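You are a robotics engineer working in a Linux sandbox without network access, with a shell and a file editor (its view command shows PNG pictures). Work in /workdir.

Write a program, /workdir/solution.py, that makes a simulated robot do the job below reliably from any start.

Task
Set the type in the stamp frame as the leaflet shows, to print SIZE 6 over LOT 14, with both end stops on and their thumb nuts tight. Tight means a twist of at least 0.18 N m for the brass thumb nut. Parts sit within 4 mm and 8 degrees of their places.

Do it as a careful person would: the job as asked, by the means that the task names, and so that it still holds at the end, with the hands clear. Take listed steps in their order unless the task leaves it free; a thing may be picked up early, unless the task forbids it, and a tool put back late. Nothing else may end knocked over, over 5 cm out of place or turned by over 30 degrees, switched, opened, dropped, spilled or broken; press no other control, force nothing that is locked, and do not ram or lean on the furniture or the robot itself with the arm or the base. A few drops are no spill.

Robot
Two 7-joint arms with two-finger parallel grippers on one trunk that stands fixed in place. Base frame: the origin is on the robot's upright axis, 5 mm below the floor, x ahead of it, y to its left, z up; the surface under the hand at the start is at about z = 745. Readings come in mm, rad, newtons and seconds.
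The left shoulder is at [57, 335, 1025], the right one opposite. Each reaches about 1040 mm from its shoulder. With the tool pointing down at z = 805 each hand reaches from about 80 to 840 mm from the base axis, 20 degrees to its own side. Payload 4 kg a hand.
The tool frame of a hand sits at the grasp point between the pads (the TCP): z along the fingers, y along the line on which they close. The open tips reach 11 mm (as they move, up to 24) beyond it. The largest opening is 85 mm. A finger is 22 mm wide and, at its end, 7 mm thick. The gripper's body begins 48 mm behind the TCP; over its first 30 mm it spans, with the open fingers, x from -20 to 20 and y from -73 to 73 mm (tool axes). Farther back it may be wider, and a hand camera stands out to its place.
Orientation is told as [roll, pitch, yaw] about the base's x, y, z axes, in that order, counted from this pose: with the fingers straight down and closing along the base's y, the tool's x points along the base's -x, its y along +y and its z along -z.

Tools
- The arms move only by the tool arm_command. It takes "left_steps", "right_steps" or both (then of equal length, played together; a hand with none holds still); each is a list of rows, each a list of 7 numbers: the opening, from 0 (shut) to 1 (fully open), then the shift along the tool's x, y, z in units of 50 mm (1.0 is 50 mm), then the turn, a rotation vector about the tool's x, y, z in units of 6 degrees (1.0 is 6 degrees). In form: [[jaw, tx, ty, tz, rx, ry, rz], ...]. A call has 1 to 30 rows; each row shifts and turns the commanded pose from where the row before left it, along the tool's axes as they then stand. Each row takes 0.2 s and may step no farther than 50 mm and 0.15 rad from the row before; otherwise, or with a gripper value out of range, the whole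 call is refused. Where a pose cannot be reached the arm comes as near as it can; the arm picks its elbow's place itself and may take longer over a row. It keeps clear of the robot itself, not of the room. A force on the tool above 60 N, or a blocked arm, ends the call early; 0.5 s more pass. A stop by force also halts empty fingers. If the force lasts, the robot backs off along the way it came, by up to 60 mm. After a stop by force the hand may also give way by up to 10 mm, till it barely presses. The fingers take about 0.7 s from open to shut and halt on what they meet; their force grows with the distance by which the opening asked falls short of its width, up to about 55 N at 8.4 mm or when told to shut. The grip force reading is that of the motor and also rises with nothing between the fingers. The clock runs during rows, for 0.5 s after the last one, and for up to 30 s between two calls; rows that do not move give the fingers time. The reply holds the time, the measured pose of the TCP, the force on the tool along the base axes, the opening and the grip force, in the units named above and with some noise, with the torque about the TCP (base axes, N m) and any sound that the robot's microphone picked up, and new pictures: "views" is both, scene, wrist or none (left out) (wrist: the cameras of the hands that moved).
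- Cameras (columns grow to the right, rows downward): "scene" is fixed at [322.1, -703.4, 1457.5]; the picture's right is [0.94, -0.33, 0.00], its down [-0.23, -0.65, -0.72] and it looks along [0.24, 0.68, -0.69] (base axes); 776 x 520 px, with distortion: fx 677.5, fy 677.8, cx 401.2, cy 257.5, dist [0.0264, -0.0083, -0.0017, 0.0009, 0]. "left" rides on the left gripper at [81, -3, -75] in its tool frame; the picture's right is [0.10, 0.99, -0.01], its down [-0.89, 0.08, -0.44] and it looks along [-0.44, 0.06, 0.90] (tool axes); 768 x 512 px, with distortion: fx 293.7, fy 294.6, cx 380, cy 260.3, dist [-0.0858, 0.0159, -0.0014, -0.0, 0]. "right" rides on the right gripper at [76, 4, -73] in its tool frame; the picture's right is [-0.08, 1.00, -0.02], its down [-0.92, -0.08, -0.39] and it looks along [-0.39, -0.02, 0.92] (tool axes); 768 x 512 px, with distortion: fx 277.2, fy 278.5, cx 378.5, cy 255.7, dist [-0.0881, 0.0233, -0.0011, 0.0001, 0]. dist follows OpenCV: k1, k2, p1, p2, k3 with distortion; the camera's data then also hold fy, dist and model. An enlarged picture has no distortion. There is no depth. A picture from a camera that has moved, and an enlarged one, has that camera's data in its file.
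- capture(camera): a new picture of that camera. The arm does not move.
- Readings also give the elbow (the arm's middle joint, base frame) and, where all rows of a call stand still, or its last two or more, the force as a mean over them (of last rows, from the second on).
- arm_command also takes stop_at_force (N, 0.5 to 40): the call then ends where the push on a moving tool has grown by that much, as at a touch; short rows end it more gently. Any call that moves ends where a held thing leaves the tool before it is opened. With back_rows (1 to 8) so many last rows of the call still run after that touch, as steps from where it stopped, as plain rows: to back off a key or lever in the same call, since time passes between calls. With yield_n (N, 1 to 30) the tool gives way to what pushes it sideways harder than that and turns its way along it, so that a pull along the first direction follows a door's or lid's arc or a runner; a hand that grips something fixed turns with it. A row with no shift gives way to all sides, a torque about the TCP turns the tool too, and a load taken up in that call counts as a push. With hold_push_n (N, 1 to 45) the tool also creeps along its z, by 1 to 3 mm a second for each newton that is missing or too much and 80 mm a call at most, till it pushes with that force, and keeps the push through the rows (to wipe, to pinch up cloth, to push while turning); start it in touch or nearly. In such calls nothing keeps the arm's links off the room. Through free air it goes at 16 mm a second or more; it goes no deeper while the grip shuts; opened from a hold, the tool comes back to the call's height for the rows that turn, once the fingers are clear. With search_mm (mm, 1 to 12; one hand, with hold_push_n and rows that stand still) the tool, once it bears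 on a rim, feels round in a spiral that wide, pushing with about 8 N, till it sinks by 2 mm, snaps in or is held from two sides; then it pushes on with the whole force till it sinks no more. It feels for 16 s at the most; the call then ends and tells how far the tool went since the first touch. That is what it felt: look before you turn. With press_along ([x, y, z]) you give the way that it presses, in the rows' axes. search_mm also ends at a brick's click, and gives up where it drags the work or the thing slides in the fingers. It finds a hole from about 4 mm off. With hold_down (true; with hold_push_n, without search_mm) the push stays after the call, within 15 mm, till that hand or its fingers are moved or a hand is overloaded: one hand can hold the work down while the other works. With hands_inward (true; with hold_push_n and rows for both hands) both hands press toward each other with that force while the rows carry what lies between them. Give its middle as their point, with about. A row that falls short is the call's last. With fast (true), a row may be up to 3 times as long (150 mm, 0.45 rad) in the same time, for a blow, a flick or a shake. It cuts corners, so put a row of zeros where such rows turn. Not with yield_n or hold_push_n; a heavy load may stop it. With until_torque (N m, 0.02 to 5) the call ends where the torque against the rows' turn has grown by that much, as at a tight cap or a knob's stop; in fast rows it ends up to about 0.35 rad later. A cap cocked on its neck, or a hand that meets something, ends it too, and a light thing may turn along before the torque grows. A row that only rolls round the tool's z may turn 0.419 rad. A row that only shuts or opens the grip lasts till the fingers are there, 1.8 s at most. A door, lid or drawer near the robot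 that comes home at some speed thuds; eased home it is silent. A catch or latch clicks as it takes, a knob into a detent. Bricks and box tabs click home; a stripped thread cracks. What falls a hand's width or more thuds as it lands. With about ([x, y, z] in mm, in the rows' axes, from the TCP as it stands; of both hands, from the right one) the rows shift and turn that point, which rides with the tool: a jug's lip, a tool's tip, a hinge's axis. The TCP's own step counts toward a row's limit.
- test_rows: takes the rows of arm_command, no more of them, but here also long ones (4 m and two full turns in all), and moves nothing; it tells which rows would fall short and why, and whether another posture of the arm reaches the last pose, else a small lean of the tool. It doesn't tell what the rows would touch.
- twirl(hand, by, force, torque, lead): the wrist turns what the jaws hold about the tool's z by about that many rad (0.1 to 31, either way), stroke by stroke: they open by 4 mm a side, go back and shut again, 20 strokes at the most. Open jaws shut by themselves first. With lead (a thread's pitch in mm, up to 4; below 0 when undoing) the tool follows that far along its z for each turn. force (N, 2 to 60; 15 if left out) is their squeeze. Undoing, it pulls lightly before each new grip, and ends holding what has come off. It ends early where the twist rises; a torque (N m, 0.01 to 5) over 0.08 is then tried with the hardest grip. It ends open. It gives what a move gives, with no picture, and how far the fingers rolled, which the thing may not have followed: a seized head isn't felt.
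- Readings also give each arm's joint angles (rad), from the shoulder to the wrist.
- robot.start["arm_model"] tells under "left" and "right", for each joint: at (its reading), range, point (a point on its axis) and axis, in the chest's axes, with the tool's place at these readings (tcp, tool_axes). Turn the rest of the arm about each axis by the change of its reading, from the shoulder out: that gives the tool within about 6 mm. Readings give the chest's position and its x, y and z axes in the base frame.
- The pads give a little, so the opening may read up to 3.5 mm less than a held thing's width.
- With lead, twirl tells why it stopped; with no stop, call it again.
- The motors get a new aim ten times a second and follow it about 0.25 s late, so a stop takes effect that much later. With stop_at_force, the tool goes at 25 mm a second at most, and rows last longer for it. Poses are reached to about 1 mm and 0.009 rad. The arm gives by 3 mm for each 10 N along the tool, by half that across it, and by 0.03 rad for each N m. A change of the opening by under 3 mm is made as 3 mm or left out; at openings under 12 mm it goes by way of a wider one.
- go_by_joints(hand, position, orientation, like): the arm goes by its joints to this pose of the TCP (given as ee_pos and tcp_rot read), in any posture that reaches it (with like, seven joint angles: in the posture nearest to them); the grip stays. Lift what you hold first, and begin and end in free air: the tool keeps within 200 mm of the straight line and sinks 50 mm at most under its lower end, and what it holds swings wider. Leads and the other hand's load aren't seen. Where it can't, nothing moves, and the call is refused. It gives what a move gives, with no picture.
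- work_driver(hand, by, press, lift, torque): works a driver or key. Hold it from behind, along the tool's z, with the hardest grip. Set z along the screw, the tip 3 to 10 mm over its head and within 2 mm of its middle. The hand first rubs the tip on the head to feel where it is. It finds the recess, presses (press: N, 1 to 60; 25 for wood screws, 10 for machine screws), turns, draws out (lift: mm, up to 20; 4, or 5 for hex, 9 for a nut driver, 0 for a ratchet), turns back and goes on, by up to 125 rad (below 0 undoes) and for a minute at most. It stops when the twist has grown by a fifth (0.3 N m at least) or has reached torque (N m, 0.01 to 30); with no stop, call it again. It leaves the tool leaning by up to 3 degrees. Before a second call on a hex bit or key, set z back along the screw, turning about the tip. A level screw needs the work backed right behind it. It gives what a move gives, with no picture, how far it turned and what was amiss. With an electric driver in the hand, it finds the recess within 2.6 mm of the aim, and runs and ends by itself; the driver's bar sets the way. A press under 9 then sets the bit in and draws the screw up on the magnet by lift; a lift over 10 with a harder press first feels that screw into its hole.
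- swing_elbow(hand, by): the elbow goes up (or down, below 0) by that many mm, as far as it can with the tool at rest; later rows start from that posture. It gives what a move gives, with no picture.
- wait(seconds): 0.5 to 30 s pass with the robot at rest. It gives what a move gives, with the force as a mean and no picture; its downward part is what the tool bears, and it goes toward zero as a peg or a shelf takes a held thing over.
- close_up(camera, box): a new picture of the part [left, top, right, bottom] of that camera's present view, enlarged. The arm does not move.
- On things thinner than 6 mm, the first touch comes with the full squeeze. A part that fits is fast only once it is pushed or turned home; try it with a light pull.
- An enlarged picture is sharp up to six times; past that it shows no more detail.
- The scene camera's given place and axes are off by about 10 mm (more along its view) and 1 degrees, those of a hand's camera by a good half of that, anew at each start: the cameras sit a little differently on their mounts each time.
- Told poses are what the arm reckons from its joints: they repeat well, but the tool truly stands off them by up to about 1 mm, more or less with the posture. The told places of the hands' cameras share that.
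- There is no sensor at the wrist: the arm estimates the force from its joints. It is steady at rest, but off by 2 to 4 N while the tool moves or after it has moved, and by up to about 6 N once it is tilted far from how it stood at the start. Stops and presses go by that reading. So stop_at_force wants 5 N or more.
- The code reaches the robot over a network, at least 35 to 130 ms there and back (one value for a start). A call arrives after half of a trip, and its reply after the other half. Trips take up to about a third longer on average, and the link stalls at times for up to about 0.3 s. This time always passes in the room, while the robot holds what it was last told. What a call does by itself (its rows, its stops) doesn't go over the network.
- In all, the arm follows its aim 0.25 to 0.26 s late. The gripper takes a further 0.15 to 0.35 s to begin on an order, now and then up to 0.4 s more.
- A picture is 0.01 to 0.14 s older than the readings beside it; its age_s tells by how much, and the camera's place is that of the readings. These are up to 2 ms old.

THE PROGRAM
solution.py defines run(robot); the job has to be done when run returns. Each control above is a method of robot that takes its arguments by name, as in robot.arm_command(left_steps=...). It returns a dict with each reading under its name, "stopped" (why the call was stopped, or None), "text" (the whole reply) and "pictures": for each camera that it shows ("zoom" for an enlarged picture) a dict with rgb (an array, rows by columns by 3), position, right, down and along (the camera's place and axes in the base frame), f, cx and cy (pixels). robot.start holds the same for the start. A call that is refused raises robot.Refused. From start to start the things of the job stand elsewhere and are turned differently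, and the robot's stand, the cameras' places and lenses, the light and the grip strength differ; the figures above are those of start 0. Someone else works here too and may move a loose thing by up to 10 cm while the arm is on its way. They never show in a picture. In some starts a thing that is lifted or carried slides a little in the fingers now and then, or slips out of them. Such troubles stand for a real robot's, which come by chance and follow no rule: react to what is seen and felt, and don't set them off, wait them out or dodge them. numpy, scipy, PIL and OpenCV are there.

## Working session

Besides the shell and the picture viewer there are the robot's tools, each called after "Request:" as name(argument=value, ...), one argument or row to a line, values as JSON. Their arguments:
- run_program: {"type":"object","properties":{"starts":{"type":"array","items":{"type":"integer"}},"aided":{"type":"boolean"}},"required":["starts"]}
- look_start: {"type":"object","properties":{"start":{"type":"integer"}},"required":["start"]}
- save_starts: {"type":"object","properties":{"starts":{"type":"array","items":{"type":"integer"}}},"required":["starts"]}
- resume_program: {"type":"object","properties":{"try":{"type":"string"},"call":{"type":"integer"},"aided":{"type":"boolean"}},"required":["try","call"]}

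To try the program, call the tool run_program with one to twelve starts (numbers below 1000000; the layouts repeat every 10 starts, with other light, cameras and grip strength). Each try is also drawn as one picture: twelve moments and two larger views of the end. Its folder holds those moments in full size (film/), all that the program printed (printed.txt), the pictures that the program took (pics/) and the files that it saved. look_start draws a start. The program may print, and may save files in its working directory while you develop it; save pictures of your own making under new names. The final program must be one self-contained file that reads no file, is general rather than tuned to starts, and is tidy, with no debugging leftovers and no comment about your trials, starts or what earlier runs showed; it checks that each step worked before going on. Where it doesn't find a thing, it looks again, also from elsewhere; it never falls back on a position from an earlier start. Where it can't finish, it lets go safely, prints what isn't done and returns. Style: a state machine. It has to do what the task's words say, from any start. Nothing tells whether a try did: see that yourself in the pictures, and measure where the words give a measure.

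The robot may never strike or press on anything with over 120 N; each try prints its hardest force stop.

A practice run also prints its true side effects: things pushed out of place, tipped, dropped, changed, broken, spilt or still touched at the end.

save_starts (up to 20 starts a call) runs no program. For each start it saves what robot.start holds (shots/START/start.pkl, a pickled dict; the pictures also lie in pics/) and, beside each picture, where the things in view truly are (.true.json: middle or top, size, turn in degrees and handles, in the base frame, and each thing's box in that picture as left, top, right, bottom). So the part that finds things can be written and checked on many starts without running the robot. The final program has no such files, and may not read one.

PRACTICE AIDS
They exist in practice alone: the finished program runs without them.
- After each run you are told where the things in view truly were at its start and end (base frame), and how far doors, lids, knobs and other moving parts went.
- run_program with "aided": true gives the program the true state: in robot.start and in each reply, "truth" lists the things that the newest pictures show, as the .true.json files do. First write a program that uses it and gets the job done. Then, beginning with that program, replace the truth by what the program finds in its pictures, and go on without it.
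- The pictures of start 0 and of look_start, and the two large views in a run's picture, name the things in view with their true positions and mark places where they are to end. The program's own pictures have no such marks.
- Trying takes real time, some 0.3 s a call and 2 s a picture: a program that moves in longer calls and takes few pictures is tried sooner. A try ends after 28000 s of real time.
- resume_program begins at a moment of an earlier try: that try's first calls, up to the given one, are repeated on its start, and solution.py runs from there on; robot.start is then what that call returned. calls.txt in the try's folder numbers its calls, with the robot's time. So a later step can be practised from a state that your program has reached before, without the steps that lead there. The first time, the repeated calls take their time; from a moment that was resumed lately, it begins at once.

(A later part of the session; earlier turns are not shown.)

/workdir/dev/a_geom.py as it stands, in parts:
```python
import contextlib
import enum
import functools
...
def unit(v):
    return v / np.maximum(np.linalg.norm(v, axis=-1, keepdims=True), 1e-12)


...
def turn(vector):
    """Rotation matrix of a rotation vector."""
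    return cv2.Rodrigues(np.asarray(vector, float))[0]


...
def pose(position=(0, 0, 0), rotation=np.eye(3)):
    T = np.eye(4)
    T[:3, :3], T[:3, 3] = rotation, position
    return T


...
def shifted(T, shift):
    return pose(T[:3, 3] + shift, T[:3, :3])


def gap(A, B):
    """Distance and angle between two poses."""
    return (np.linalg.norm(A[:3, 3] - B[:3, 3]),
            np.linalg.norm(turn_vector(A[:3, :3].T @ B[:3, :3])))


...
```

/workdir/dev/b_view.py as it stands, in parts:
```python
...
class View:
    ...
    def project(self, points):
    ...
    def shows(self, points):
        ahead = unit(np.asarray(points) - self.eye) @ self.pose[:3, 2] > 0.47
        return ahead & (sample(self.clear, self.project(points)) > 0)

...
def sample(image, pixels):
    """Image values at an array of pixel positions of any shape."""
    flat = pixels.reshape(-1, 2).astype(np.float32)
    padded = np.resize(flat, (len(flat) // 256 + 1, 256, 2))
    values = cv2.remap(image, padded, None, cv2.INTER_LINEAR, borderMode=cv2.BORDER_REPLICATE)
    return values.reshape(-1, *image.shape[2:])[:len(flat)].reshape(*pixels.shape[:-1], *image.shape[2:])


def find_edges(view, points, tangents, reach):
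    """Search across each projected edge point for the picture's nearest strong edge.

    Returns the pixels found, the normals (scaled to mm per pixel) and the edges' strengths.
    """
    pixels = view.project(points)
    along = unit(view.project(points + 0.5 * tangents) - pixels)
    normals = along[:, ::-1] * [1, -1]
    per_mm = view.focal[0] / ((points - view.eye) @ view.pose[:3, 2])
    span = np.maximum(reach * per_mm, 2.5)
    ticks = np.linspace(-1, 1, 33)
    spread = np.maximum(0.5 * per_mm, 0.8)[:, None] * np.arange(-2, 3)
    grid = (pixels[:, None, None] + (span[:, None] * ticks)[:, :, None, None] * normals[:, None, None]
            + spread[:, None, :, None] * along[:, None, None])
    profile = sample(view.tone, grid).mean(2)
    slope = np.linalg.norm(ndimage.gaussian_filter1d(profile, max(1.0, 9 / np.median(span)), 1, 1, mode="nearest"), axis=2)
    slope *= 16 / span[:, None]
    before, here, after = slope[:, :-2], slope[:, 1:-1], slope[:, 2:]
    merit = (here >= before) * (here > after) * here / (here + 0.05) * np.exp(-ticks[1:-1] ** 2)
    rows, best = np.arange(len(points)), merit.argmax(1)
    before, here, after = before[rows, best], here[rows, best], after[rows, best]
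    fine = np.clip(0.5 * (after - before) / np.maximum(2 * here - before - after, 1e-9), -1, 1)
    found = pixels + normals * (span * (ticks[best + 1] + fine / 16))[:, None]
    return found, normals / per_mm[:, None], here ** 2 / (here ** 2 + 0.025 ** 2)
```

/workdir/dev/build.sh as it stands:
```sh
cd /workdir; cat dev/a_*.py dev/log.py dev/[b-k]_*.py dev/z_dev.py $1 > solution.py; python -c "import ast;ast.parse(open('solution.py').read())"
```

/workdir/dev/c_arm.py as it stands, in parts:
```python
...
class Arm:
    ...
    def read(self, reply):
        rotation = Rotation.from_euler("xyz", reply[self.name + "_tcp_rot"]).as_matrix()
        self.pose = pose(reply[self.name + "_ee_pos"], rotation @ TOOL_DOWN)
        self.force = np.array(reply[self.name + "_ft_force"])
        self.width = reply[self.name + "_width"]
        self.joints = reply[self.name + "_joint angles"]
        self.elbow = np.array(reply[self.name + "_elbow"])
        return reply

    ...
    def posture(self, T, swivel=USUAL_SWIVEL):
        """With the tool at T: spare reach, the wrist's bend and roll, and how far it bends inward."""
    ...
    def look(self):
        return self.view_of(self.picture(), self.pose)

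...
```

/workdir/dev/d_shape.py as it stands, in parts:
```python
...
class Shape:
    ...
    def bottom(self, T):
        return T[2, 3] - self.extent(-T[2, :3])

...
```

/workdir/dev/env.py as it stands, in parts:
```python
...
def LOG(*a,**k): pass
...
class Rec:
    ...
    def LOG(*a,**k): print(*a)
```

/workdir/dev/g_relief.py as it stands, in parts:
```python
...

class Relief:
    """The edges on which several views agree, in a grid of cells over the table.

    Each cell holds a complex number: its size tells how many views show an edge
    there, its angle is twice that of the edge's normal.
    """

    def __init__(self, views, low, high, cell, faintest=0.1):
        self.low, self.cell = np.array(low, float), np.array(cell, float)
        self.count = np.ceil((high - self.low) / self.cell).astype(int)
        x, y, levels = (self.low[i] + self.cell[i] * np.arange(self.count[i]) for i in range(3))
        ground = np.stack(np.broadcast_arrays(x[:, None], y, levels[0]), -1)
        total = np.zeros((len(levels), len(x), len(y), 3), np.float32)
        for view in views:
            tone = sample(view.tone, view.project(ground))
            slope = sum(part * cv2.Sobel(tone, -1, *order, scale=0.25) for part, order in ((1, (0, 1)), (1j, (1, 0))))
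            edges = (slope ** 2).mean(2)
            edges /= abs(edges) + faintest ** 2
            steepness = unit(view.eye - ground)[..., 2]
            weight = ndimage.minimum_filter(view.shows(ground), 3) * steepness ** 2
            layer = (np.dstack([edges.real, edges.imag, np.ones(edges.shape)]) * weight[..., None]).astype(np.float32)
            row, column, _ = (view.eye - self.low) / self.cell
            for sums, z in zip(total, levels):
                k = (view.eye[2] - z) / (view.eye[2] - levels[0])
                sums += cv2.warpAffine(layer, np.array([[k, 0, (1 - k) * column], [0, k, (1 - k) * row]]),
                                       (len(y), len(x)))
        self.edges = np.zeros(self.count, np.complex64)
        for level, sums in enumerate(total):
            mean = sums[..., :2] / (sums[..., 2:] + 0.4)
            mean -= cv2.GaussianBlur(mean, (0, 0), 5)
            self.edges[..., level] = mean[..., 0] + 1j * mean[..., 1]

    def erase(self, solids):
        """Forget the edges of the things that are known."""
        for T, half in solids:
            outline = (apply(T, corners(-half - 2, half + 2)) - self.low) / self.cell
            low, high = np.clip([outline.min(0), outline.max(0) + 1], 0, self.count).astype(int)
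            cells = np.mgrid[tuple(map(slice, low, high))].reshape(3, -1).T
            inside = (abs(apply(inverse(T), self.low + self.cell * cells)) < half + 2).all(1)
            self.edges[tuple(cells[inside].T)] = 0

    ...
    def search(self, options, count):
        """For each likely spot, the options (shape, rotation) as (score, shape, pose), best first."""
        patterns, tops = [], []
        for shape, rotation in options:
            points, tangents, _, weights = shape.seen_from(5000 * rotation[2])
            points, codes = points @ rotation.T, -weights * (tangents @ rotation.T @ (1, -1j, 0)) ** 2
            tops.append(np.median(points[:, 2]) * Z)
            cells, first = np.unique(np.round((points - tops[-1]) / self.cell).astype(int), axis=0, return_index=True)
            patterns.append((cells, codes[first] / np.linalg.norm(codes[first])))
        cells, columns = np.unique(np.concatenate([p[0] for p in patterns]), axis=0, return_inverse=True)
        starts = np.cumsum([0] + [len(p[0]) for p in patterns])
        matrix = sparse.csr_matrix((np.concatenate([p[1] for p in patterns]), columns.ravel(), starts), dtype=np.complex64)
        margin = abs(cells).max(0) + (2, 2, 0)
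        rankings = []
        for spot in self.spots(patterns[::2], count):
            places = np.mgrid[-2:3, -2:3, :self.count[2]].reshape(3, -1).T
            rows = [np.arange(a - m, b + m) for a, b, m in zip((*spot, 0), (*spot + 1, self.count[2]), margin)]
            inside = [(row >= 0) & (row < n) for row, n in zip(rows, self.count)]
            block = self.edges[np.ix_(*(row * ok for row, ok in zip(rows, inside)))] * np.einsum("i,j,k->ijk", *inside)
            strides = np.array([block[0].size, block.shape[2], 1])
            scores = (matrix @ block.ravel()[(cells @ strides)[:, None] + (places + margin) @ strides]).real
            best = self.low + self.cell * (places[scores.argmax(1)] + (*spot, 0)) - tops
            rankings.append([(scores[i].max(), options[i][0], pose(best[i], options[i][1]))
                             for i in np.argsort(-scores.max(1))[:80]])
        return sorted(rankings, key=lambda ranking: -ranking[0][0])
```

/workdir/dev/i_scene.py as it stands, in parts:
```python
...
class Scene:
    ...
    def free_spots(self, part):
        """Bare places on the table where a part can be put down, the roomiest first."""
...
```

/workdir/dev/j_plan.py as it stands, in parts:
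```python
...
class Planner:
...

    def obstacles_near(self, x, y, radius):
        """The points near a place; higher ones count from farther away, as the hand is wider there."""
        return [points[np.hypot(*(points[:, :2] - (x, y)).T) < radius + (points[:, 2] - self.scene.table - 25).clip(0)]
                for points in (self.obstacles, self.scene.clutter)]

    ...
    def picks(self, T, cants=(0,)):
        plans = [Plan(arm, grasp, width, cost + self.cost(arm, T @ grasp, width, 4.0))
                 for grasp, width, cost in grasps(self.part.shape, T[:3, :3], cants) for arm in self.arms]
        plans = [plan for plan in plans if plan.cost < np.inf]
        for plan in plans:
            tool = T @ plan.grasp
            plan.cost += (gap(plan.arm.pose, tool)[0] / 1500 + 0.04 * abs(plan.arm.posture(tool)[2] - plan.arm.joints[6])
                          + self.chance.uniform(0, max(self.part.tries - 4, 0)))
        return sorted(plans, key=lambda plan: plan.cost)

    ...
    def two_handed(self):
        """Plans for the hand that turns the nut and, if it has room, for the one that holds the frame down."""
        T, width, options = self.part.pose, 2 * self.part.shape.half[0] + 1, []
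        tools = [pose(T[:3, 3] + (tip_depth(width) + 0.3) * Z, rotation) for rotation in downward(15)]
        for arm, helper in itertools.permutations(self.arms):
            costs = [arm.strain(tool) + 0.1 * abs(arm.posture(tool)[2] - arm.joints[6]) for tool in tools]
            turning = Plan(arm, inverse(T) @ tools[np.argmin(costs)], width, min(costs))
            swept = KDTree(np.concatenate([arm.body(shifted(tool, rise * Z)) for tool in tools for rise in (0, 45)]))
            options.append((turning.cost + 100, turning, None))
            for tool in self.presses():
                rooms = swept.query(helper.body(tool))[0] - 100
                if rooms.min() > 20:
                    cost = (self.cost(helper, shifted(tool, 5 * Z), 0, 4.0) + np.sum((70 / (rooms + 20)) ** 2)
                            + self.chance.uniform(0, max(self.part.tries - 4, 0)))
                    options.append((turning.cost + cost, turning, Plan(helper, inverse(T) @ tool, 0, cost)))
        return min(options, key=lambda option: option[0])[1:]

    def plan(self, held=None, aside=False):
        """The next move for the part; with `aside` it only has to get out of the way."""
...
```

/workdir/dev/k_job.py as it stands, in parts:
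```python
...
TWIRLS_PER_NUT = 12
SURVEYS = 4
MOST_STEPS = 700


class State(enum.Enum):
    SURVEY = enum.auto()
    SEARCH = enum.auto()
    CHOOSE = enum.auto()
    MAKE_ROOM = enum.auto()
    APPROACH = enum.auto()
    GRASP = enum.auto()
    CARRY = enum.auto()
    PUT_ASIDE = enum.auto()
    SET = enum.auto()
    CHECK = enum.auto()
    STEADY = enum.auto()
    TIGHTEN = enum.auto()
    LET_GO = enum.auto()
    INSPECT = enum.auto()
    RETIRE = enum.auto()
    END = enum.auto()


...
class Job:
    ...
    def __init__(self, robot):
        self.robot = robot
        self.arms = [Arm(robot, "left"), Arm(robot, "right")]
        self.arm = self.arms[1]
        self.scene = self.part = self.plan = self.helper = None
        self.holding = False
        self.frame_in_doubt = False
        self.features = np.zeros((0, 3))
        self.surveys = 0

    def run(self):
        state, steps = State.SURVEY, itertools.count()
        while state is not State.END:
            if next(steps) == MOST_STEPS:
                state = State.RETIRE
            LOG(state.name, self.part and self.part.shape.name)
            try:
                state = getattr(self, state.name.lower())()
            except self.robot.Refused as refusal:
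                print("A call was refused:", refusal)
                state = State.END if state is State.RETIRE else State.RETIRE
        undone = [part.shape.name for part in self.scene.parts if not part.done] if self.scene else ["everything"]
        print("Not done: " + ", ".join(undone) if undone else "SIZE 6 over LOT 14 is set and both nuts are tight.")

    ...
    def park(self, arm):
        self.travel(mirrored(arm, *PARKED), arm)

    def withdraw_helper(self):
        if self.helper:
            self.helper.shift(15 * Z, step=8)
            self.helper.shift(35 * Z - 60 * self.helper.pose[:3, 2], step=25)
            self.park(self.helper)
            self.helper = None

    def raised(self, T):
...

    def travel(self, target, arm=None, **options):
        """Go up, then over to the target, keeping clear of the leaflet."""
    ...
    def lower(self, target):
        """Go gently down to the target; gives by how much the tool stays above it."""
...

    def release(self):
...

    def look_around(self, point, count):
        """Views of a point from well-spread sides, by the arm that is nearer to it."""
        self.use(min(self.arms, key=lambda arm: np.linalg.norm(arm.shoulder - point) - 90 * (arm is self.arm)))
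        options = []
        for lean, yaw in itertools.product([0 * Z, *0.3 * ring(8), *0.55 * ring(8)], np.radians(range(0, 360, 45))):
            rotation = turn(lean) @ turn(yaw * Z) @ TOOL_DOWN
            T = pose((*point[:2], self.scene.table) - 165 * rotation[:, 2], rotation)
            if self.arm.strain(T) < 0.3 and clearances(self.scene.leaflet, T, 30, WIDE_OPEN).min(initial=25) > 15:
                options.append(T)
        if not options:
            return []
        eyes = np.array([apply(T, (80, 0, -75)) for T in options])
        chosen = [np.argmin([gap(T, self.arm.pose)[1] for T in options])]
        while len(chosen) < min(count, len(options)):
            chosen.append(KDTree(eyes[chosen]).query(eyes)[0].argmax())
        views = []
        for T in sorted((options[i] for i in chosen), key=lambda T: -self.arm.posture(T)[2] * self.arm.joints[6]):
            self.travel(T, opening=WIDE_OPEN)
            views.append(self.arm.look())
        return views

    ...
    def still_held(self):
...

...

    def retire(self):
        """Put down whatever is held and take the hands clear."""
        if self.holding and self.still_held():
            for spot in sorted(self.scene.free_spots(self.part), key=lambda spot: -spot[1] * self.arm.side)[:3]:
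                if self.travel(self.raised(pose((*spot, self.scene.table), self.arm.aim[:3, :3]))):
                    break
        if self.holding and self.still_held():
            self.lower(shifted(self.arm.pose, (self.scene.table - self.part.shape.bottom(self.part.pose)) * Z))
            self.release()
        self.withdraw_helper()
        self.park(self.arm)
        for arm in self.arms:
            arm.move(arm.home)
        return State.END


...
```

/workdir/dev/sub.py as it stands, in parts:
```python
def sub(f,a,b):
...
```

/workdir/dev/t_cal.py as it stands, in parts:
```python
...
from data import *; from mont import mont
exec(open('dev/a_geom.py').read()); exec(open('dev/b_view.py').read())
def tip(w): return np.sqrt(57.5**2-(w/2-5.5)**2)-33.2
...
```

```bash
cd /workdir && python3 - <<'E'
exec(open('/workdir/dev/sub.py').read())
sub('a_geom.py','import contextlib\n','''"""Set the type for SIZE 6 over LOT 14 in the stamp frame, put on the end stops and tighten their nuts.

Both hand cameras survey the table, and models of the frame and the parts are fitted to the edges
in their pictures. A state machine (Job) then takes the parts in the leaflet's order. It sees each
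one again before it grasps it, measures how it sits in the fingers, sets it down by touch and checks
it in its seat. What is missing, moved or dropped is searched for, and turned face up if need be.
At last one hand holds the frame down while the other twists each nut tight.
"""

import contextlib
''')
sub('b_view.py','''    slope = np.linalg.norm(ndimage.gaussian_filter1d(profile, max(1.0, 9 / np.median(span)), 1, 1, mode="nearest"), axis=2)
    slope *= 16 / span[:, None]
''','''    change = ndimage.gaussian_filter1d(profile, max(1.0, 9 / np.median(span)), axis=1, order=1, mode="nearest")
    slope = np.linalg.norm(change, axis=2) * 16 / span[:, None]
''')
sub('c_arm.py','''reply[self.name + "_ft_force"])\n''','''reply[self.name + "_ft_force"])  # LOG(\n''')
sub('g_relief.py','''        cells, columns = np.unique(np.concatenate([p[0] for p in patterns]), axis=0, return_inverse=True)
        starts = np.cumsum([0] + [len(p[0]) for p in patterns])
        matrix = sparse.csr_matrix((np.concatenate([p[1] for p in patterns]), columns.ravel(), starts), dtype=np.complex64)
''','''        starts = np.cumsum([0] + [len(codes) for _, codes in patterns])
        cells, codes = map(np.concatenate, zip(*patterns))
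        cells, columns = np.unique(cells, axis=0, return_inverse=True)
        matrix = sparse.csr_matrix((codes, columns.ravel(), starts), dtype=np.complex64)
''')
sub('j_plan.py','''            plan.cost += (gap(plan.arm.pose, tool)[0] / 1500 + 0.04 * abs(plan.arm.posture(tool)[2] - plan.arm.joints[6])
                          + self.chance.uniform(0, max(self.part.tries - 4, 0)))
''','''            roll = plan.arm.posture(tool)[2] - plan.arm.joints[6]
            plan.cost += gap(plan.arm.pose, tool)[0] / 1500 + 0.04 * abs(roll) + self.variety()
''')
sub('j_plan.py','''                    cost = (self.cost(helper, shifted(tool, 5 * Z), 0, 4.0) + np.sum((70 / (rooms + 20)) ** 2)
                            + self.chance.uniform(0, max(self.part.tries - 4, 0)))
''','''                    crowding = np.sum((70 / (rooms + 20)) ** 2)
                    cost = self.cost(helper, shifted(tool, 5 * Z), 0, 4.0) + crowding + self.variety()
''')
sub('j_plan.py','''    def obstacles_near(self''','''    def variety(self):
        """A random cost that grows as tries fail, so that other ways get their turn."""
        return self.chance.uniform(0, max(self.part.tries - 4, 0))

    def obstacles_near(self''')
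sub('k_job.py','''SURVEYS = 4
''','''SURVEYS = 4
RECOVERIES = 3
''')
sub('k_job.py','''    RETIRE = enum.auto()
''','''    RECOVER = enum.auto()
    RETIRE = enum.auto()
''')
sub('k_job.py','''        self.surveys = 0

    def run''','''        self.surveys = self.recoveries = 0

    def run''')
sub('k_job.py','''            except self.robot.Refused as refusal:
                print("A call was refused:", refusal)
                state = State.END if state is State.RETIRE else State.RETIRE
''','''            except (self.robot.Refused, ValueError, IndexError, cv2.error) as trouble:
                print(f"The step {state.name} broke off: {trouble}")
                state = State.END if state is State.RETIRE else State.RECOVER
''')
sub('k_job.py','''    def retire(self):
        """Put down whatever is held and take the hands clear."""
        if self.holding and self.still_held():
            for spot in sorted(self.scene.free_spots(self.part), key=lambda spot: -spot[1] * self.arm.side)[:3]:
                if self.travel(self.raised(pose((*spot, self.scene.table), self.arm.aim[:3, :3]))):
                    break
        if self.holding and self.still_held():
            self.lower(shifted(self.arm.pose, (self.scene.table - self.part.shape.bottom(self.part.pose)) * Z))
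            self.release()
        self.withdraw_helper()
        self.park(self.arm)
''','''    def recover(self):
        """After a step that broke off, start again with empty hands and a fresh look."""
        self.recoveries += 1
        if self.recoveries > RECOVERIES:
            return State.RETIRE
        self.free_hands()
        return State.SURVEY

    def retire(self):
        """Put down whatever is held and take the hands clear."""
        self.free_hands()
        self.park(self.arm)
''')
sub('k_job.py','''    def look_around(self, point, count):''','''    def free_hands(self):
        """Put what is held on a bare place, and take the other hand off the frame."""
        if self.holding and self.still_held():
            for spot in sorted(self.scene.free_spots(self.part), key=lambda spot: -spot[1] * self.arm.side)[:3]:
                if self.travel(self.raised(pose((*spot, self.scene.table), self.arm.aim[:3, :3]))):
                    break
        if self.holding and self.still_held():
            self.lower(shifted(self.arm.pose, (self.scene.table - self.part.shape.bottom(self.part.pose)) * Z))
            self.release()
        self.withdraw_helper()

    def look_around(self, point, count):''')
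E
cat > dev/final.sh <<'E'
cd /workdir; cat dev/a_*.py dev/[b-k]_*.py | grep -v 'LOG(' > ${1:-solution.py}; python -c "import ast,sys;ast.parse(open('${1:-solution.py}').read())"
E
sh dev/final.sh /tmp/final.py; awk 'length>120{print FILENAME": "FNR": "length}' /tmp/final.py; wc /tmp/final.py
python3 - <<'E'
import ast,re,collections
src=open('/tmp/final.py').read(); t=ast.parse(src)
names=collections.Counter(re.findall(r'[A-Za-z_]\w*',src))
for n in ast.walk(t):
    if isinstance(n,(ast.FunctionDef,ast.ClassDef)) and names[n.name]<2 and names[n.name.upper()]<2: print('unused def',n.name)
    if isinstance(n,ast.FunctionDef):
        st={x.id for x in ast.walk(n) if isinstance(x,ast.Name) and isinstance(x.ctx,ast.Store)}|{a.arg for a in n.args.args}
        ld={x.id for x in ast.walk(n) if isinstance(x,ast.Name) and isinstance(x.ctx,ast.Load)}
        u=st-ld-{'_','self'}
        if u: print(n.name,u)
ld={x.id for x in ast.walk(t) if isinstance(x,ast.Name) and isinstance(x.ctx,ast.Load)}
for n in t.body:
    for x in ast.walk(n) if isinstance(n,ast.Assign) else []:
        if isinstance(x,ast.Name) and isinstance(x.ctx,ast.Store) and x.id not in ld: print('unused global',x.id)
    if isinstance(n,(ast.Import,ast.ImportFrom)):
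        for a in n.names:
            if (a.asname or a.name) not in ld: print('unused import',a.name)
sa={x.attr for x in ast.walk(t) if isinstance(x,ast.Attribute) and isinstance(x.ctx,ast.Store)}; la={x.attr for x in ast.walk(t) if isinstance(x,ast.Attribute) and isinstance(x.ctx,ast.Load)}
print('attrs',sa-la)
print('methods',[m.name for c in t.body if isinstance(c,ast.ClassDef) for m in c.body if isinstance(m,ast.FunctionDef) and m.name not in la and m.name.upper() not in la])
import numpy as np; print(np.linalg.LinAlgError.__mro__)
E
sh dev/build.sh; cat dev/z_dev.py | head -60; cat dev/t_end.py dev/short.sh
```

```text
  2033  12406 101705 /tmp/final.py
attrs set()
methods ['__init__', '__init__', '__init__', '__init__', '__init__', '__init__', '__init__']
(<class 'numpy.linalg.LinAlgError'>, <class 'ValueError'>, <class 'Exception'>, <class 'BaseException'>, <class 'object'>)

# dev recorder
import pickle as _pk, io as _io, os as _os
_N=[0]; _JOB=[None]; _BIG={}
_view_of=Arm.view_of
def _vo(self,picture,tool):
    v=_view_of(self,picture,tool); v.meta=(picture['_id'],self.mount,self.cast,tool,self.width,self.name); return v
Arm.view_of=_vo
_lc=Arm.look_closely
def _lcl(self,*a):
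    v=_lc(self,*a); v.meta=(_N[0]-1,self.mount,self.cast,self.pose,self.width,self.name); return v
Arm.look_closely=_lcl
def _plain(o,seen):
    if isinstance(o,View): return ('@view',o.meta)
    if isinstance(o,Shape): return ('@shape',o.name,o.scale)
    if isinstance(o,np.ndarray) and o.size>200:
        if id(o) not in _BIG: _BIG[id(o)]=o; _pk.dump(('big',id(o),o),open('rec.pkl','ab'))
        return ('@big',id(o))
    if type(o) in (Job,Scene,Part,Plan,Arm):
        if id(o) in seen: return ('@ref',id(o))
        seen.add(id(o))
        return ('@obj',type(o).__name__,id(o),{k:_plain(v,seen) for k,v in vars(o).items() if k!='robot'})
    if isinstance(o,(list,tuple)): return [_plain(v,seen) for v in o]
    return o
def _rec(cls,name):
    f=getattr(cls,name)
    def g(self,*a,**k):
        seen=set(); _pk.dump((name,_N[0],_plain([_JOB[0],self if cls is not Planner else None,a],seen),k),open('rec.pkl','ab'))
        return f(self,*a,**k)
    setattr(cls,name,g)
for _c,_ns in ((Job,'see_held confirm'),(Scene,'refit refit_frame find_parts'),(Planner,'plan')):
    for _n in _ns.split(): _rec(_c,_n)
def _rec_zoom(job,zoom,k='zoom'): _pk.dump((k,_N[0],_plain([job,None,[zoom]],set()),{}),open('rec.pkl','ab'))
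class _Rob:
    def __init__(s,r): s._r=r
    def __getattr__(s,n):
        f=getattr(s._r,n)
        if n not in ('capture','close_up'): return f
        def g(**k):
            r=f(**k)
            for p in r['pictures'].values(): p['_id']=_N[0]
            if 'truth' in r: _pk.dump(('truth',_N[0],r['truth']),open('rec.pkl','ab'))
            _N[0]+=1
            return r
        return g
def run(robot):
    _JOB[0]=Job(_Rob(robot))
    try: (globals().get('experiment') or Job.run)(_JOB[0])
    except Exception:
        import traceback; LOG(traceback.format_exc()); raise
exec(open('dev/env.py').read())
for run in sys.argv[1:]:
    R=Rec(run); N=max(R.truth); s=SC[int(run[-1])]
    tr=truth([{'truth':R.truth[i]} for i in range(N,N-4,-1)])
    F=[T for n,T,_ in tr if n=='frame'][0]; o=''
    for p in parts_in_order(s):
        c=[inverse(F)@T for n,T,_ in tr if n==p.shape.name]
        T=min(c,key=lambda T:gap(T,p.seat)[0]); e=(T-p.seat)[:3,3]
        o+=' %s(%.1f %.1f)'%(p.shape.name[:2],*e[:2]) if abs(e[1])<30 else ' -'
    print(run,o)
# one line per step of a run's log
grep -v -E "  mv |  zoom" /workdir/runs/$1/log.txt | python -c "
import sys,re
o=''
for l in sys.stdin:
    w=l.split()
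    if len(w)<3 or not w[1].startswith('#'): o+='\n'+l.rstrip()[:200]; continue
    k=w[2]; r=re.sub(r'\s+',' ',' '.join(w[3:])).replace('[ ','[').replace(' ]',']')
    if k=='plan': o+='\n%s %s %s'%(w[0],w[1],r.split('[[')[0].replace('True','T').replace('False','STAGE').replace('right','R').replace('left','L'))
    elif k in('SEARCH','SURVEY','INSPECT','RETIRE'): o+='\n%s %s %s %s'%(w[0],w[1],k,r)
    elif k=='pool': o+=' pool '+re.sub(r'array|[()\' ]','',r)[:56]+(' NONE' if 'False' in r else '')
    elif k=='width' and abs(float(w[4]))>0.3: o+=' w'+w[4]
    elif k=='held':
        v=[float(x) for x in re.findall(r'-?\d+\.\d*',r)]
        if v[0]<0.6 or max(map(abs,v[2:5]))>1.5 or max(map(abs,v[5:8]))>0.05: o+=' HELD '+r.split('abs')[0]
    elif k=='frame' and '[' not in w[3] and float(w[3])<0.55: o+=' FRAME'+w[3]
    elif k=='refit':
        v=[float(x) for x in re.findall(r'-?\d+\.\d*',r)]
        if v[0]<0.6 or v[1]<0.7 or max(map(abs,v[5:8]))>2: o+=' REFIT '+r
    elif k=='short' and abs(float(w[3]))>2: o+=' short'+w[3]
    elif k=='confirm':
        v=[float(x) for x in re.findall(r'-?\d+\.\d*',r)]
        if v[0]<0.6 or v[1]<0.6 or max(map(abs,v[2:4]))>1.2: o+=' CONF '+r
        elif 'nut' in r: o+=' z%s'%v[4]
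    elif k=='way': o+=' way'+r
    elif k=='DROP': o+=' DROP'+r
    elif k=='twirl': o+=' tw('+('TQ ' if 'torque' in r else 'STOP ' if 'stopped' in r else '')+re.search(r'rolled.: ([-\d.]+)',r).group(1)+')'
print(o)
"
grep -E "  mv .*stopped" /workdir/runs/$1/log.txt | sed -E "s/ q \[[^]]*\]//; s/, 't':.*//; s/; the commanded.*//" | cut -c1-230
```

Request:
run_program(
  starts=[43,65,61,62,63,64,66,67,68,69,70,75],
  aided=true,
)

```text
start 43: the simulator could not run this start; take another

start 65: the program ran to its end; ended at 1124 s after 527 calls; force stops 0; side effects: none; picture: runs/027_start65/film.png
truly, at the start (base frame, mm): stamp frame middle [518.0, 16.0, 761.0], turned -30.0 degrees; letter s block middle [675.0, 8.0, 749.0], turned -54.0 degrees; letter i block middle [453.0, 155.0, 749.0], turned 92.0 degrees; letter z block middle [574.0, 127.0, 757.0], turned -66.0 degrees; letter e block middle [576.0, 198.0, 757.0], turned -28.0 degrees; wide spacer middle [664.0, -184.0, 755.0], turned 63.0 degrees; figure six block middle [711.0, 254.0, 757.0], turned -55.0 degrees; letter l block middle [781.0, -36.0, 749.0], turned -74.0 degrees; letter o block middle [565.0, -254.0, 754.0], turned 56.0 degrees; letter t block middle [717.0, 348.0, 749.0], turned -71.0 degrees; narrow spacer middle [631.0, -249.0, 755.0], turned -114.0 degrees; figure one block middle [820.0, 266.0, 749.0], turned -135.0 degrees; figure four block middle [533.0, -169.0, 749.0], turned -80.0 degrees; end stop middle [686.0, 187.0, 755.0], turned -112.0 degrees; end stop middle [728.0, -233.0, 755.0], turned 73.0 degrees; brass thumb nut middle [500.0, 245.0, 743.0], turned 27.0 degrees
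truly, at the end (base frame, mm): stamp frame middle [519.0, 16.0, 761.0], turned -30.0 degrees; letter s block middle [587.0, 11.0, 763.0], turned -30.0 degrees; letter i block middle [575.0, 18.0, 763.0], turned 150.0 degrees; letter z block middle [561.0, 26.0, 763.0], turned -30.0 degrees; letter e block middle [545.0, 35.0, 763.0], turned -30.0 degrees; wide spacer middle [528.0, 45.0, 761.0], turned 150.0 degrees; figure six block middle [508.0, 55.0, 763.0], turned -30.0 degrees; letter l block middle [560.0, -40.0, 763.0], turned -30.0 degrees; letter o block middle [542.0, -31.0, 763.0], turned -30.0 degrees; letter t block middle [523.0, -19.0, 763.0], turned -30.0 degrees; narrow spacer middle [508.0, -11.0, 761.0], turned -30.0 degrees; figure one block middle [496.0, -5.0, 763.0], turned -30.0 degrees; figure four block middle [481.0, 5.0, 763.0], turned -30.0 degrees; end stop middle [456.0, 19.0, 761.0], turned -30.0 degrees; end stop middle [484.0, 70.0, 761.0], turned 150.0 degrees; brass thumb nut middle [456.0, 19.0, 776.0], turned 120.0 degrees
SIZE 6 over LOT 14 is set and both nuts are tight.

start 61: the simulator could not run this start; take another

start 62: the simulator could not run this start; take another

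start 63: the simulator could not run this start; take another

start 64: the simulator could not run this start; take another

start 66: the program ran to its end; ended at 1128 s after 513 calls; force stops 0; side effects: none; picture: runs/027_start66/film.png
truly, at the start (base frame, mm): stamp frame middle [567.0, 96.0, 760.0], turned 163.0 degrees; letter s block middle [872.0, -136.0, 748.0], turned 31.0 degrees; letter i block middle [619.0, -90.0, 756.0], turned 78.0 degrees; letter z block middle [744.0, -172.0, 756.0], turned -124.0 degrees; letter e block middle [550.0, 388.0, 748.0], turned -129.0 degrees; wide spacer middle [693.0, 429.0, 746.0], turned 98.0 degrees; figure six block middle [765.0, -253.0, 748.0], turned -1.0 degrees; letter l block middle [872.0, 420.0, 748.0], turned -5.0 degrees; letter o block middle [476.0, 234.0, 748.0], turned -20.0 degrees; letter t block middle [762.0, 391.0, 756.0], turned 118.0 degrees; narrow spacer middle [497.0, -29.0, 746.0], turned -27.0 degrees; figure one block middle [713.0, 84.0, 748.0], turned 116.0 degrees; figure four block middle [538.0, -251.0, 748.0], turned 26.0 degrees; end stop middle [502.0, 331.0, 746.0], turned 15.0 degrees; end stop middle [771.0, 35.0, 746.0], turned -66.0 degrees; brass thumb nut middle [626.0, 402.0, 750.0], turned 165.0 degrees
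truly, at the end (base frame, mm): stamp frame middle [567.0, 97.0, 760.0], turned 163.0 degrees; letter s block middle [495.0, 87.0, 763.0], turned -17.0 degrees; letter i block middle [510.0, 82.0, 763.0], turned 163.0 degrees; letter z block middle [526.0, 78.0, 763.0], turned 163.0 degrees; letter e block middle [545.0, 72.0, 763.0], turned 163.0 degrees; wide spacer middle [565.0, 65.0, 761.0], turned -17.0 degrees; figure six block middle [587.0, 58.0, 763.0], turned 163.0 degrees; letter l block middle [512.0, 146.0, 763.0], turned 163.0 degrees; letter o block middle [533.0, 140.0, 763.0], turned -17.0 degrees; letter t block middle [556.0, 133.0, 763.0], turned 163.0 degrees; narrow spacer middle [573.0, 127.0, 761.0], turned -17.0 degrees; figure one block middle [587.0, 123.0, 763.0], turned 163.0 degrees; figure four block middle [605.0, 117.0, 763.0], turned 163.0 degrees; end stop middle [634.0, 108.0, 761.0], turned -18.0 degrees; end stop middle [615.0, 49.0, 761.0], turned -18.0 degrees; brass thumb nut middle [634.0, 108.0, 777.0], turned -161.0 degrees
SIZE 6 over LOT 14 is set and both nuts are tight.

start 67: the program ran to its end; ended at 1050 s after 483 calls; force stops 0; side effects: none; picture: runs/027_start67/film.png
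truly, at the start (base frame, mm): stamp frame middle [550.0, 64.0, 761.0], turned -86.0 degrees; letter s block middle [708.0, -12.0, 750.0], turned -61.0 degrees; letter i block middle [775.0, 142.0, 750.0], turned -10.0 degrees; letter z block middle [688.0, 313.0, 757.0], turned -136.0 degrees; letter e block middle [674.0, -74.0, 757.0], turned -113.0 degrees; wide spacer middle [721.0, 66.0, 748.0], turned 73.0 degrees; figure six block middle [453.0, -95.0, 750.0], turned 31.0 degrees; letter l block middle [411.0, 165.0, 750.0], turned -143.0 degrees; letter o block middle [783.0, -235.0, 750.0], turned -31.0 degrees; letter t block middle [523.0, 294.0, 750.0], turned -113.0 degrees; narrow spacer middle [764.0, -107.0, 748.0], turned 29.0 degrees; figure one block middle [737.0, 308.0, 757.0], turned -17.0 degrees; figure four block middle [507.0, -305.0, 750.0], turned -167.0 degrees; end stop middle [698.0, 203.0, 756.0], turned -1.0 degrees; end stop middle [449.0, 58.0, 748.0], turned -78.0 degrees; brass thumb nut middle [777.0, 255.0, 744.0], turned -83.0 degrees
truly, at the end (base frame, mm): stamp frame middle [551.0, 64.0, 761.0], turned -86.0 degrees; letter s block middle [585.0, 5.0, 764.0], turned -86.0 degrees; letter i block middle [584.0, 19.0, 764.0], turned 94.0 degrees; letter z block middle [583.0, 34.0, 764.0], turned -86.0 degrees; letter e block middle [581.0, 53.0, 764.0], turned -86.0 degrees; wide spacer middle [580.0, 73.0, 762.0], turned 94.0 degrees; figure six block middle [578.0, 95.0, 764.0], turned -86.0 degrees; letter l block middle [526.0, -1.0, 764.0], turned -86.0 degrees; letter o block middle [525.0, 19.0, 764.0], turned -86.0 degrees; letter t block middle [524.0, 42.0, 764.0], turned -86.0 degrees; narrow spacer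 middle [523.0, 58.0, 762.0], turned -86.0 degrees; figure one block middle [521.0, 72.0, 764.0], turned -86.0 degrees; figure four block middle [520.0, 90.0, 764.0], turned -86.0 degrees; end stop middle [518.0, 119.0, 762.0], turned -86.0 degrees; end stop middle [576.0, 122.0, 762.0], turned -86.0 degrees; brass thumb nut middle [518.0, 118.0, 777.0], turned 37.0 degrees
SIZE 6 over LOT 14 is set and both nuts are tight.

start 68: the simulator could not run this start; take another

start 69: the simulator could not run this start; take another

start 70: the program ran to its end; ended at 1653 s after 756 calls; force stops 0; side effects: none; picture: runs/027_start70/film.png
truly, at the start (base frame, mm): stamp frame middle [558.0, 12.0, 770.0], turned -88.0 degrees; letter s block middle [678.0, -339.0, 765.0], turned 113.0 degrees; letter i block middle [456.0, 116.0, 757.0], turned 155.0 degrees; letter z block middle [433.0, 49.0, 757.0], turned 27.0 degrees; letter e block middle [799.0, 149.0, 757.0], turned 173.0 degrees; wide spacer middle [835.0, 228.0, 755.0], turned 87.0 degrees; figure six block middle [411.0, -153.0, 757.0], turned 68.0 degrees; letter l block middle [737.0, 110.0, 765.0], turned -10.0 degrees; letter o block middle [689.0, -36.0, 757.0], turned 147.0 degrees; letter t block middle [699.0, 39.0, 757.0], turned -177.0 degrees; narrow spacer middle [746.0, -15.0, 755.0], turned 106.0 degrees; figure one block middle [711.0, 269.0, 765.0], turned 42.0 degrees; figure four block middle [444.0, -46.0, 757.0], turned -81.0 degrees; end stop middle [775.0, 282.0, 762.0], turned 8.0 degrees; end stop middle [497.0, -342.0, 755.0], turned -90.0 degrees; brass thumb nut middle [751.0, 182.0, 758.0], turned -99.0 degrees
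truly, at the end (base frame, mm): stamp frame middle [558.0, 12.0, 770.0], turned -87.0 degrees; letter s block middle [594.0, -53.0, 772.0], turned 93.0 degrees; letter i block middle [593.0, -37.0, 772.0], turned 93.0 degrees; letter z block middle [591.0, -21.0, 772.0], turned 93.0 degrees; letter e block middle [591.0, 0.0, 772.0], turned -87.0 degrees; wide spacer middle [589.0, 21.0, 770.0], turned -87.0 degrees; figure six block middle [588.0, 45.0, 772.0], turned -87.0 degrees; letter l block middle [530.0, -58.0, 772.0], turned -87.0 degrees; letter o block middle [528.0, -36.0, 772.0], turned 93.0 degrees; letter t block middle [527.0, -12.0, 772.0], turned -87.0 degrees; narrow spacer middle [527.0, 7.0, 770.0], turned -87.0 degrees; figure one block middle [525.0, 21.0, 772.0], turned -87.0 degrees; figure four block middle [524.0, 41.0, 772.0], turned -87.0 degrees; end stop middle [586.0, 75.0, 770.0], turned -87.0 degrees; end stop middle [523.0, 73.0, 770.0], turned -87.0 degrees; brass thumb nut middle [586.0, 75.0, 786.0], turned -155.0 degrees
SIZE 6 over LOT 14 is set and both nuts are tight.

start 75: the simulator could not run this start; take another
```

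```bash
cd /workdir; ls -d runs/027*; df -h /workdir | tail -1; du -sh runs; free -g | head -2; for d in runs/027*; do echo $d $(ls $d | tr '\n' ' '); done; sh dev/short.sh 027_start70 | cut -c1-260
```

```text
runs/027_start43
runs/027_start61
runs/027_start62
runs/027_start63
runs/027_start64
runs/027_start65
runs/027_start66
runs/027_start67
runs/027_start68
runs/027_start69
runs/027_start70
runs/027_start75
/dev/vda        252G  8.4G   73G  11% /
6.5G	runs
               total        used        free      shared  buff/cache   available
Mem:               3           0           3           0           0           3
runs/027_start43 log.txt pics printed.txt rec.pkl solution.py
runs/027_start61 log.txt pics printed.txt rec.pkl solution.py
runs/027_start62 log.txt pics printed.txt rec.pkl solution.py
runs/027_start63 log.txt pics printed.txt rec.pkl solution.py
runs/027_start64 log.txt pics printed.txt rec.pkl solution.py
runs/027_start65 calls.txt film film.png log.txt pics printed.txt rec.pkl solution.py
runs/027_start66 calls.txt film film.png log.txt pics printed.txt rec.pkl solution.py
runs/027_start67 calls.txt film film.png log.txt pics printed.txt rec.pkl solution.py
runs/027_start68 log.txt pics printed.txt rec.pkl solution.py
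runs/027_start69 log.txt pics printed.txt rec.pkl solution.py
runs/027_start70 calls.txt film film.png log.txt pics printed.txt rec.pkl solution.py
runs/027_start75 log.txt pics printed.txt rec.pkl solution.py

0 #0 SURVEY None pool [6,0.98,[411,-152,755],1.0,T,0.97,[699,39,755],1.0,Z,0.9
672 #14 S R T 1.0 32.63 
682 #16 SEARCH S pool [O,0.97,[688,-35,756],1.0,T,0.96,[698,39,756],1.0,S,0.89
710 #21 S R STAGE 8.9 20.4  w0.5
736 #25 SEARCH S pool [thum,0.9,[562,-183,758],1.0,S,0.85,[645,-240,769],-0.0,
764 #30 INSPECT S
783 #34 S R STAGE 5.3 20.4 
805 #39 S R T 0.9 32.63 
830 #46 I R T 2.4 32.63  HELD 0.8 0.8 [-0.1 0.1 -1.7] [-0.026 -0.004 -0.03]
857 #53 Z R T 1.3 32.63 
882 #60 E L STAGE 4.9 32.63 
904 #65 E L T 1.5 32.63 
933 #72 wide spacer L STAGE 4.7 24.47 
953 #77 wide spacer L T 1.3 32.63 
979 #84 6 L T 1.2 32.63 
988 #86 SEARCH 6 pool [4,0.98,[444,-46,756],1.0,6,0.88,[428,-147,761],0.0,6,0.
1024 #91 6 R STAGE 5.5 23.56 
1045 #93 SEARCH 6 pool [6,0.89,[478,-75,759],-1.0,6,0.89,[478,-75,759],-1.0,6,0
1081 #98 6 L STAGE 13.5 23.56 
1114 #102 SEARCH 6 pool [6,0.88,[375,135,761],-0.0,6,0.4,[375,135,761],-0.0,6,0.
1145 #107 6 L STAGE 8.4 23.56 
1174 #112 6 L T 1.5 32.63 
1202 #119 L L T 1.8 32.63 
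1230 #126 O L T 1.6 32.63 
1251 #133 T L T 2.1 32.63 
1278 #140 narrow spacer L STAGE 5.7 13.97  HELD 0.88 0.88 [-1. -0.5 1.6] [0.019 0.001 -0.027]
1298 #145 narrow spacer L T 2.5 32.63 
1323 #152 1 L T 2.2 32.63  w0.57
1333 #154 SEARCH 1 pool [1,0.98,[647,209,760],-0.0,thum,0.89,[750,183,758],1.0,1
1360 #159 1 R STAGE 7.6 32.63  HELD 0.79 0.79 [1.9 -0.8 -0.2] [0.066 0.029 0.055]
1389 #164 1 R T 2.0 32.63  REFIT 1 0.54 0.0 [465.4 -194.8 760.6] [0.3 -0.9 0.] 0.011
1392 #165 SEARCH 1 pool [1,0.97,[464,-193,756],1.0,thum,0.9,[561,-183,758],1.0,1
1408 #170 1 R T 2.1 32.63 
1435 #177 4 R T 1.1 32.63  REFIT 4 0.39 0.0 [444.3 -44.8 756.] [0.5 1.5 0.] 0.063
1439 #178 SEARCH 4 pool [4,0.96,[443,-34,756],1.0,4,0.34,[443,-34,756],1.0,4,0.0
1456 #183 4 R T 1.1 32.63 
1483 #190 INSPECT 4
1495 #194 end stop L T 2.5 32.63  way-0.0 CONF end stop 0.67 0.88 [-1.8 -0.2 0.] 0.009
1528 #202 end stop R T 1.1 32.63  way-0.0 HELD 0.85 0.85 [-0.3 0.4 4.1] [0.015 0.005 0.012]
1556 #210 thumb nut L T 2.1 24.78  way[0.88 0.73] 1.0 w0.52 z6.6 z6.2 z6.0 tw(14.486) z4.0 tw(14.486) z1.5 tw(14.486) z0.6 tw(TQ 0.017) z-0.0
1945 #224 thumb nut R T 1.0 24.78  way[0.89 0.75] 1.0 w-1.28 z6.7 z6.3 z6.3 tw(13.439) z4.8 tw(13.439) z2.8 tw(13.439) z0.4 tw(TQ 2.897) z0.0
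2407 #238 INSPECT thumb nut z0.1 z-0.2
2420 #242 RETIRE thumb nut
 682 #16   mv r 8 [592.5 -53.7 849.5] err [-0.2 -0.1 -0.5] 0.004 F [-0.4 -0.8 -0.8] w 0.0  {'stopped': 'stopped in row 8 (right hand): the held thing left the tool
 734 #25   mv r 7 [ 637.4 -261.9  768.7] err [-0.4  0.1  8. ] 0.013 F [-0.2 -2.6  0.7] w 20.9 {'stop_at_force': 8.0} {'stopped': "stopped in row 7 (right hand): the force on the tool changed by as much as was asked
 801 #38   mv r 7 [ 670.3 -258.7  766.3] err [-2.3 -1.   7.3] 0.007 F [-0.3 -2.8  3.7] w 20.5 {'stop_at_force': 8.0} {'stopped': "stopped in row 7 (right hand): the force on the tool changed by as much as was asked
 988 #86   mv l 26 [587.4  47.2 849.4] err [-149.9 -171.7   -0.1] 3.019 F [-1.1 -0.9  0.2] w 0.0  {'stopped': 'stopped in row 4 (left hand): the held thing left the tool
1045 #93   mv r 21 [ 477.4 -210.2  849.4] err [-21.   33.7   0.7] 1.534 F [-1.6  0.2  1.9] w 0.0  {'stopped': 'stopped in row 10 (right hand): the held thing left the tool
1333 #154   mv l 17 [524.6  28.1 849.1] err [118.9 154.8   1.1] 1.5 F [-2.4 -1.9 -2. ] w 0.0  {'stopped': 'stopped in row 6 (left hand): the held thing left the tool
1385 #163   mv r 6 [ 480.3 -213.4  766.1] err [0.8 0.8 4.1] 0.012 F [-2.  -2.2  3.9] w 32.8 {'stop_at_force': 8.0} {'stopped': "stopped in row 6 (right hand): the force on the tool changed by as much as was asked
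1596 #219   mv r 7 [561.8 -81.2 787.4] err [-0.6 -0.9  7.3] 0.008 F [-1.  -0.8  2.4] w 0.0 {'stop_at_force': 8.0} {'stopped': "stopped in row 7 (right hand): the force on the tool changed by as much as was asked
1605 #220   mv l 5 [585.4  73.4 815.7] err [1.5 1.5 8.2] 0.009 F [-1.6 -0.1 -0.6] w 12.8 {'stop_at_force': 8.0} {'stopped': "stopped in row 5 (left hand): the force on the tool changed by as much as was asked
1701 #221   mv l 4 [585.7  74.1 816.1] err [ 0.8 -0.2  5.4] 0.003 F [ 0.3 -0.4  1.1] w 13.2 {'stop_at_force': 8.0} {'stopped': "stopped in row 4 (left hand): the force on the tool changed by as much as was asked
1799 #222   mv l 4 [585.5  74.8 812.6] err [ 0.4 -0.6  6.6] 0.004 F [ 0.2 -0.3  0. ] w 12.8 {'stop_at_force': 8.0} {'stopped': "stopped in row 4 (left hand): the force on the tool changed by as much as was asked
1989 #233   mv r 7 [561.1 -79.6 786.3] err [ 0.9 -1.1  7.9] 0.004 F [-0.5 -1.1  1.9] w 0.0 {'stop_at_force': 8.0} {'stopped': "stopped in row 7 (right hand): the force on the tool changed by as much as was asked
1998 #234   mv l 4 [523.5  72.4 818.2] err [-1.  -0.2  5.8] 0.004 F [ 1.6 -1.6 -0.4] w 13.2 {'stop_at_force': 8.0} {'stopped': "stopped in row 4 (left hand): the force on the tool changed by as much as was asked
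2223 #236   mv l 4 [522.5  72.3 814.6] err [0.2 0.4 4.8] 0.009 F [ 0.6 -0.5  0.8] w 12.3 {'stop_at_force': 8.0} {'stopped': "stopped in row 4 (left hand): the force on the tool changed by as much as was asked
2338 #237   mv l 4 [522.9  71.4 811.4] err [-0.7  0.9  6.1] 0.006 F [-0.6 -0.7  0.3] w 12.3 {'stop_at_force': 8.0} {'stopped': "stopped in row 4 (left hand): the force on the tool changed by as much as was asked
```

```bash
cd /workdir && for s in 43 61 62 63 64 68 69 75; do echo "== $s $(ls runs/027_start$s/pics | wc -l) $(stat -c %y runs/027_start$s/log.txt | cut -c12-19)"; tail -n 2 runs/027_start$s/log.txt | cut -c1-200; cat runs/027_start$s/printed.txt | tail -3; done; dmesg 2>/dev/null | grep -i -E "oom|killed" | tail -12 | cut -c1-220; cat dev/log.py
```

```text
== 43 34 18:35:11
  79 #14   line up 0.61 [-0.3 -0.2 -0.2]
  80 #14   line up 0.68 [0.1 0.6 1.6]
== 61 34 18:34:42
  70 #14   line up 0.62 [-0.   0.2  0.4]
  70 #14   line up 0.62 [-0.1  0.2 -0.2]
== 62 34 18:35:12
 125 #14   faces wide spacer [0.47 0.31 0.23]
 129 #14   faces thumb nut [0.41 0.39 0.36]
== 63 34 18:44:52
 640 #14   line up 0.66 [-0.1  0.1  0.3]
 641 #14   line up 0.67 [ 0.2 -0.8  0.8]
== 64 34 18:34:56
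  77 #14   line up 0.59 [-0.1  0.1  0.4]
  78 #14   line up 0.58 [ 0.3  0.1 -0.8]
== 68 34 18:34:55
  81 #14   line up 0.58 [-0.2  0.2 -0.2]
  81 #14   line up 0.61 [ 0.2 -0.7  0.8]
== 69 34 18:45:17
 734 #14   faces wide spacer [0.65 0.34 0.28]
 734 #14 pool [('S', 1.0, array([642, -53, 748]), 1.0), ('T', 1.0, array([720,  45, 741]), 1.0), ('I', 0.99, array([646, 138, 741]), 1.0), ('Z', 0.98, array([710, 107, 741]), 1.0), ('4', 0.98, array([
== 75 34 18:35:01
  81 #14   line up 0.59 [-0.1 -0.3 -0.3]
  82 #14   line up 0.62 [-0.1  0.5  0.6]
import time as _time
np.set_printoptions(suppress=True, linewidth=250, legacy='1.25')
_LOGF=None; _T0=_time.time()
def LOG(*a,reply=None):
    global _LOGF
    if _LOGF is None: _LOGF=open('log.txt','w',buffering=1)
    if reply is not None:
        a=(*a,{k:v for k,v in reply.items() if v is not None and not k.startswith(('left','right','chest','truth','text','pictures'))})
    print('%4d #%d'%(_time.time()-_T0,_N[0]),*a,file=_LOGF)
```

```bash
cd /workdir && python3 - <<'E'
s=open('dev/g_relief.py').read()
a=s.index("        total = np.zeros((len(levels)"); b=s.index("    def erase(")
s=s[:a]+'''        layers = [edge_layer(view, ground, faintest) for view in views]
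        self.edges = np.zeros(self.count, np.complex64)
        for level, z in enumerate(levels):
            sums = np.zeros((len(x), len(y), 3), np.float32)
            for view, layer in zip(views, layers):
                row, column, _ = (view.eye - self.low) / self.cell
                k = (view.eye[2] - z) / (view.eye[2] - levels[0])
                sums += cv2.warpAffine(layer, np.array([[k, 0, (1 - k) * column], [0, k, (1 - k) * row]]),
                                       (len(y), len(x)))
            mean = sums[..., :2] / (sums[..., 2:] + 0.4)
            mean -= cv2.GaussianBlur(mean, (0, 0), 5)
            self.edges[..., level] = mean[..., 0] + 1j * mean[..., 1]

'''+s[b:]
s=s.replace('''class Relief:
''','''def edge_layer(view, ground, faintest):
    """A view's edges, cast onto a level grid of points: their weighted real and imaginary parts, and the weights."""
    tone = sample(view.tone, view.project(ground))
    slope = sum(part * cv2.Sobel(tone, -1, *order, scale=0.25) for part, order in ((1, (0, 1)), (1j, (1, 0))))
    edges = (slope ** 2).mean(2)
    edges /= abs(edges) + faintest ** 2
    steepness = unit(view.eye - ground)[..., 2]
    weight = ndimage.minimum_filter(view.shows(ground), 3) * steepness ** 2
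    return (np.dstack([edges.real, edges.imag, np.ones(edges.shape)]) * weight[..., None]).astype(np.float32)


class Relief:
''')
open('dev/g_relief.py','w').write(s)
E
python3 /tmp/mem.py
```

```text
import 95 95 0.6
views 197 197 1.1
frame 345 209 6.9
leaflet 345 209 7.0
relief 475 324 11.7
717883.5
find 475 336 30.3
clutter 475 336 30.5
end 475 224 30.5
```

```bash
cd /workdir && sh dev/build.sh && rm -rf runs/027_start{43,61,62,63,64,68,69,75}
```

```text
(no output)
```

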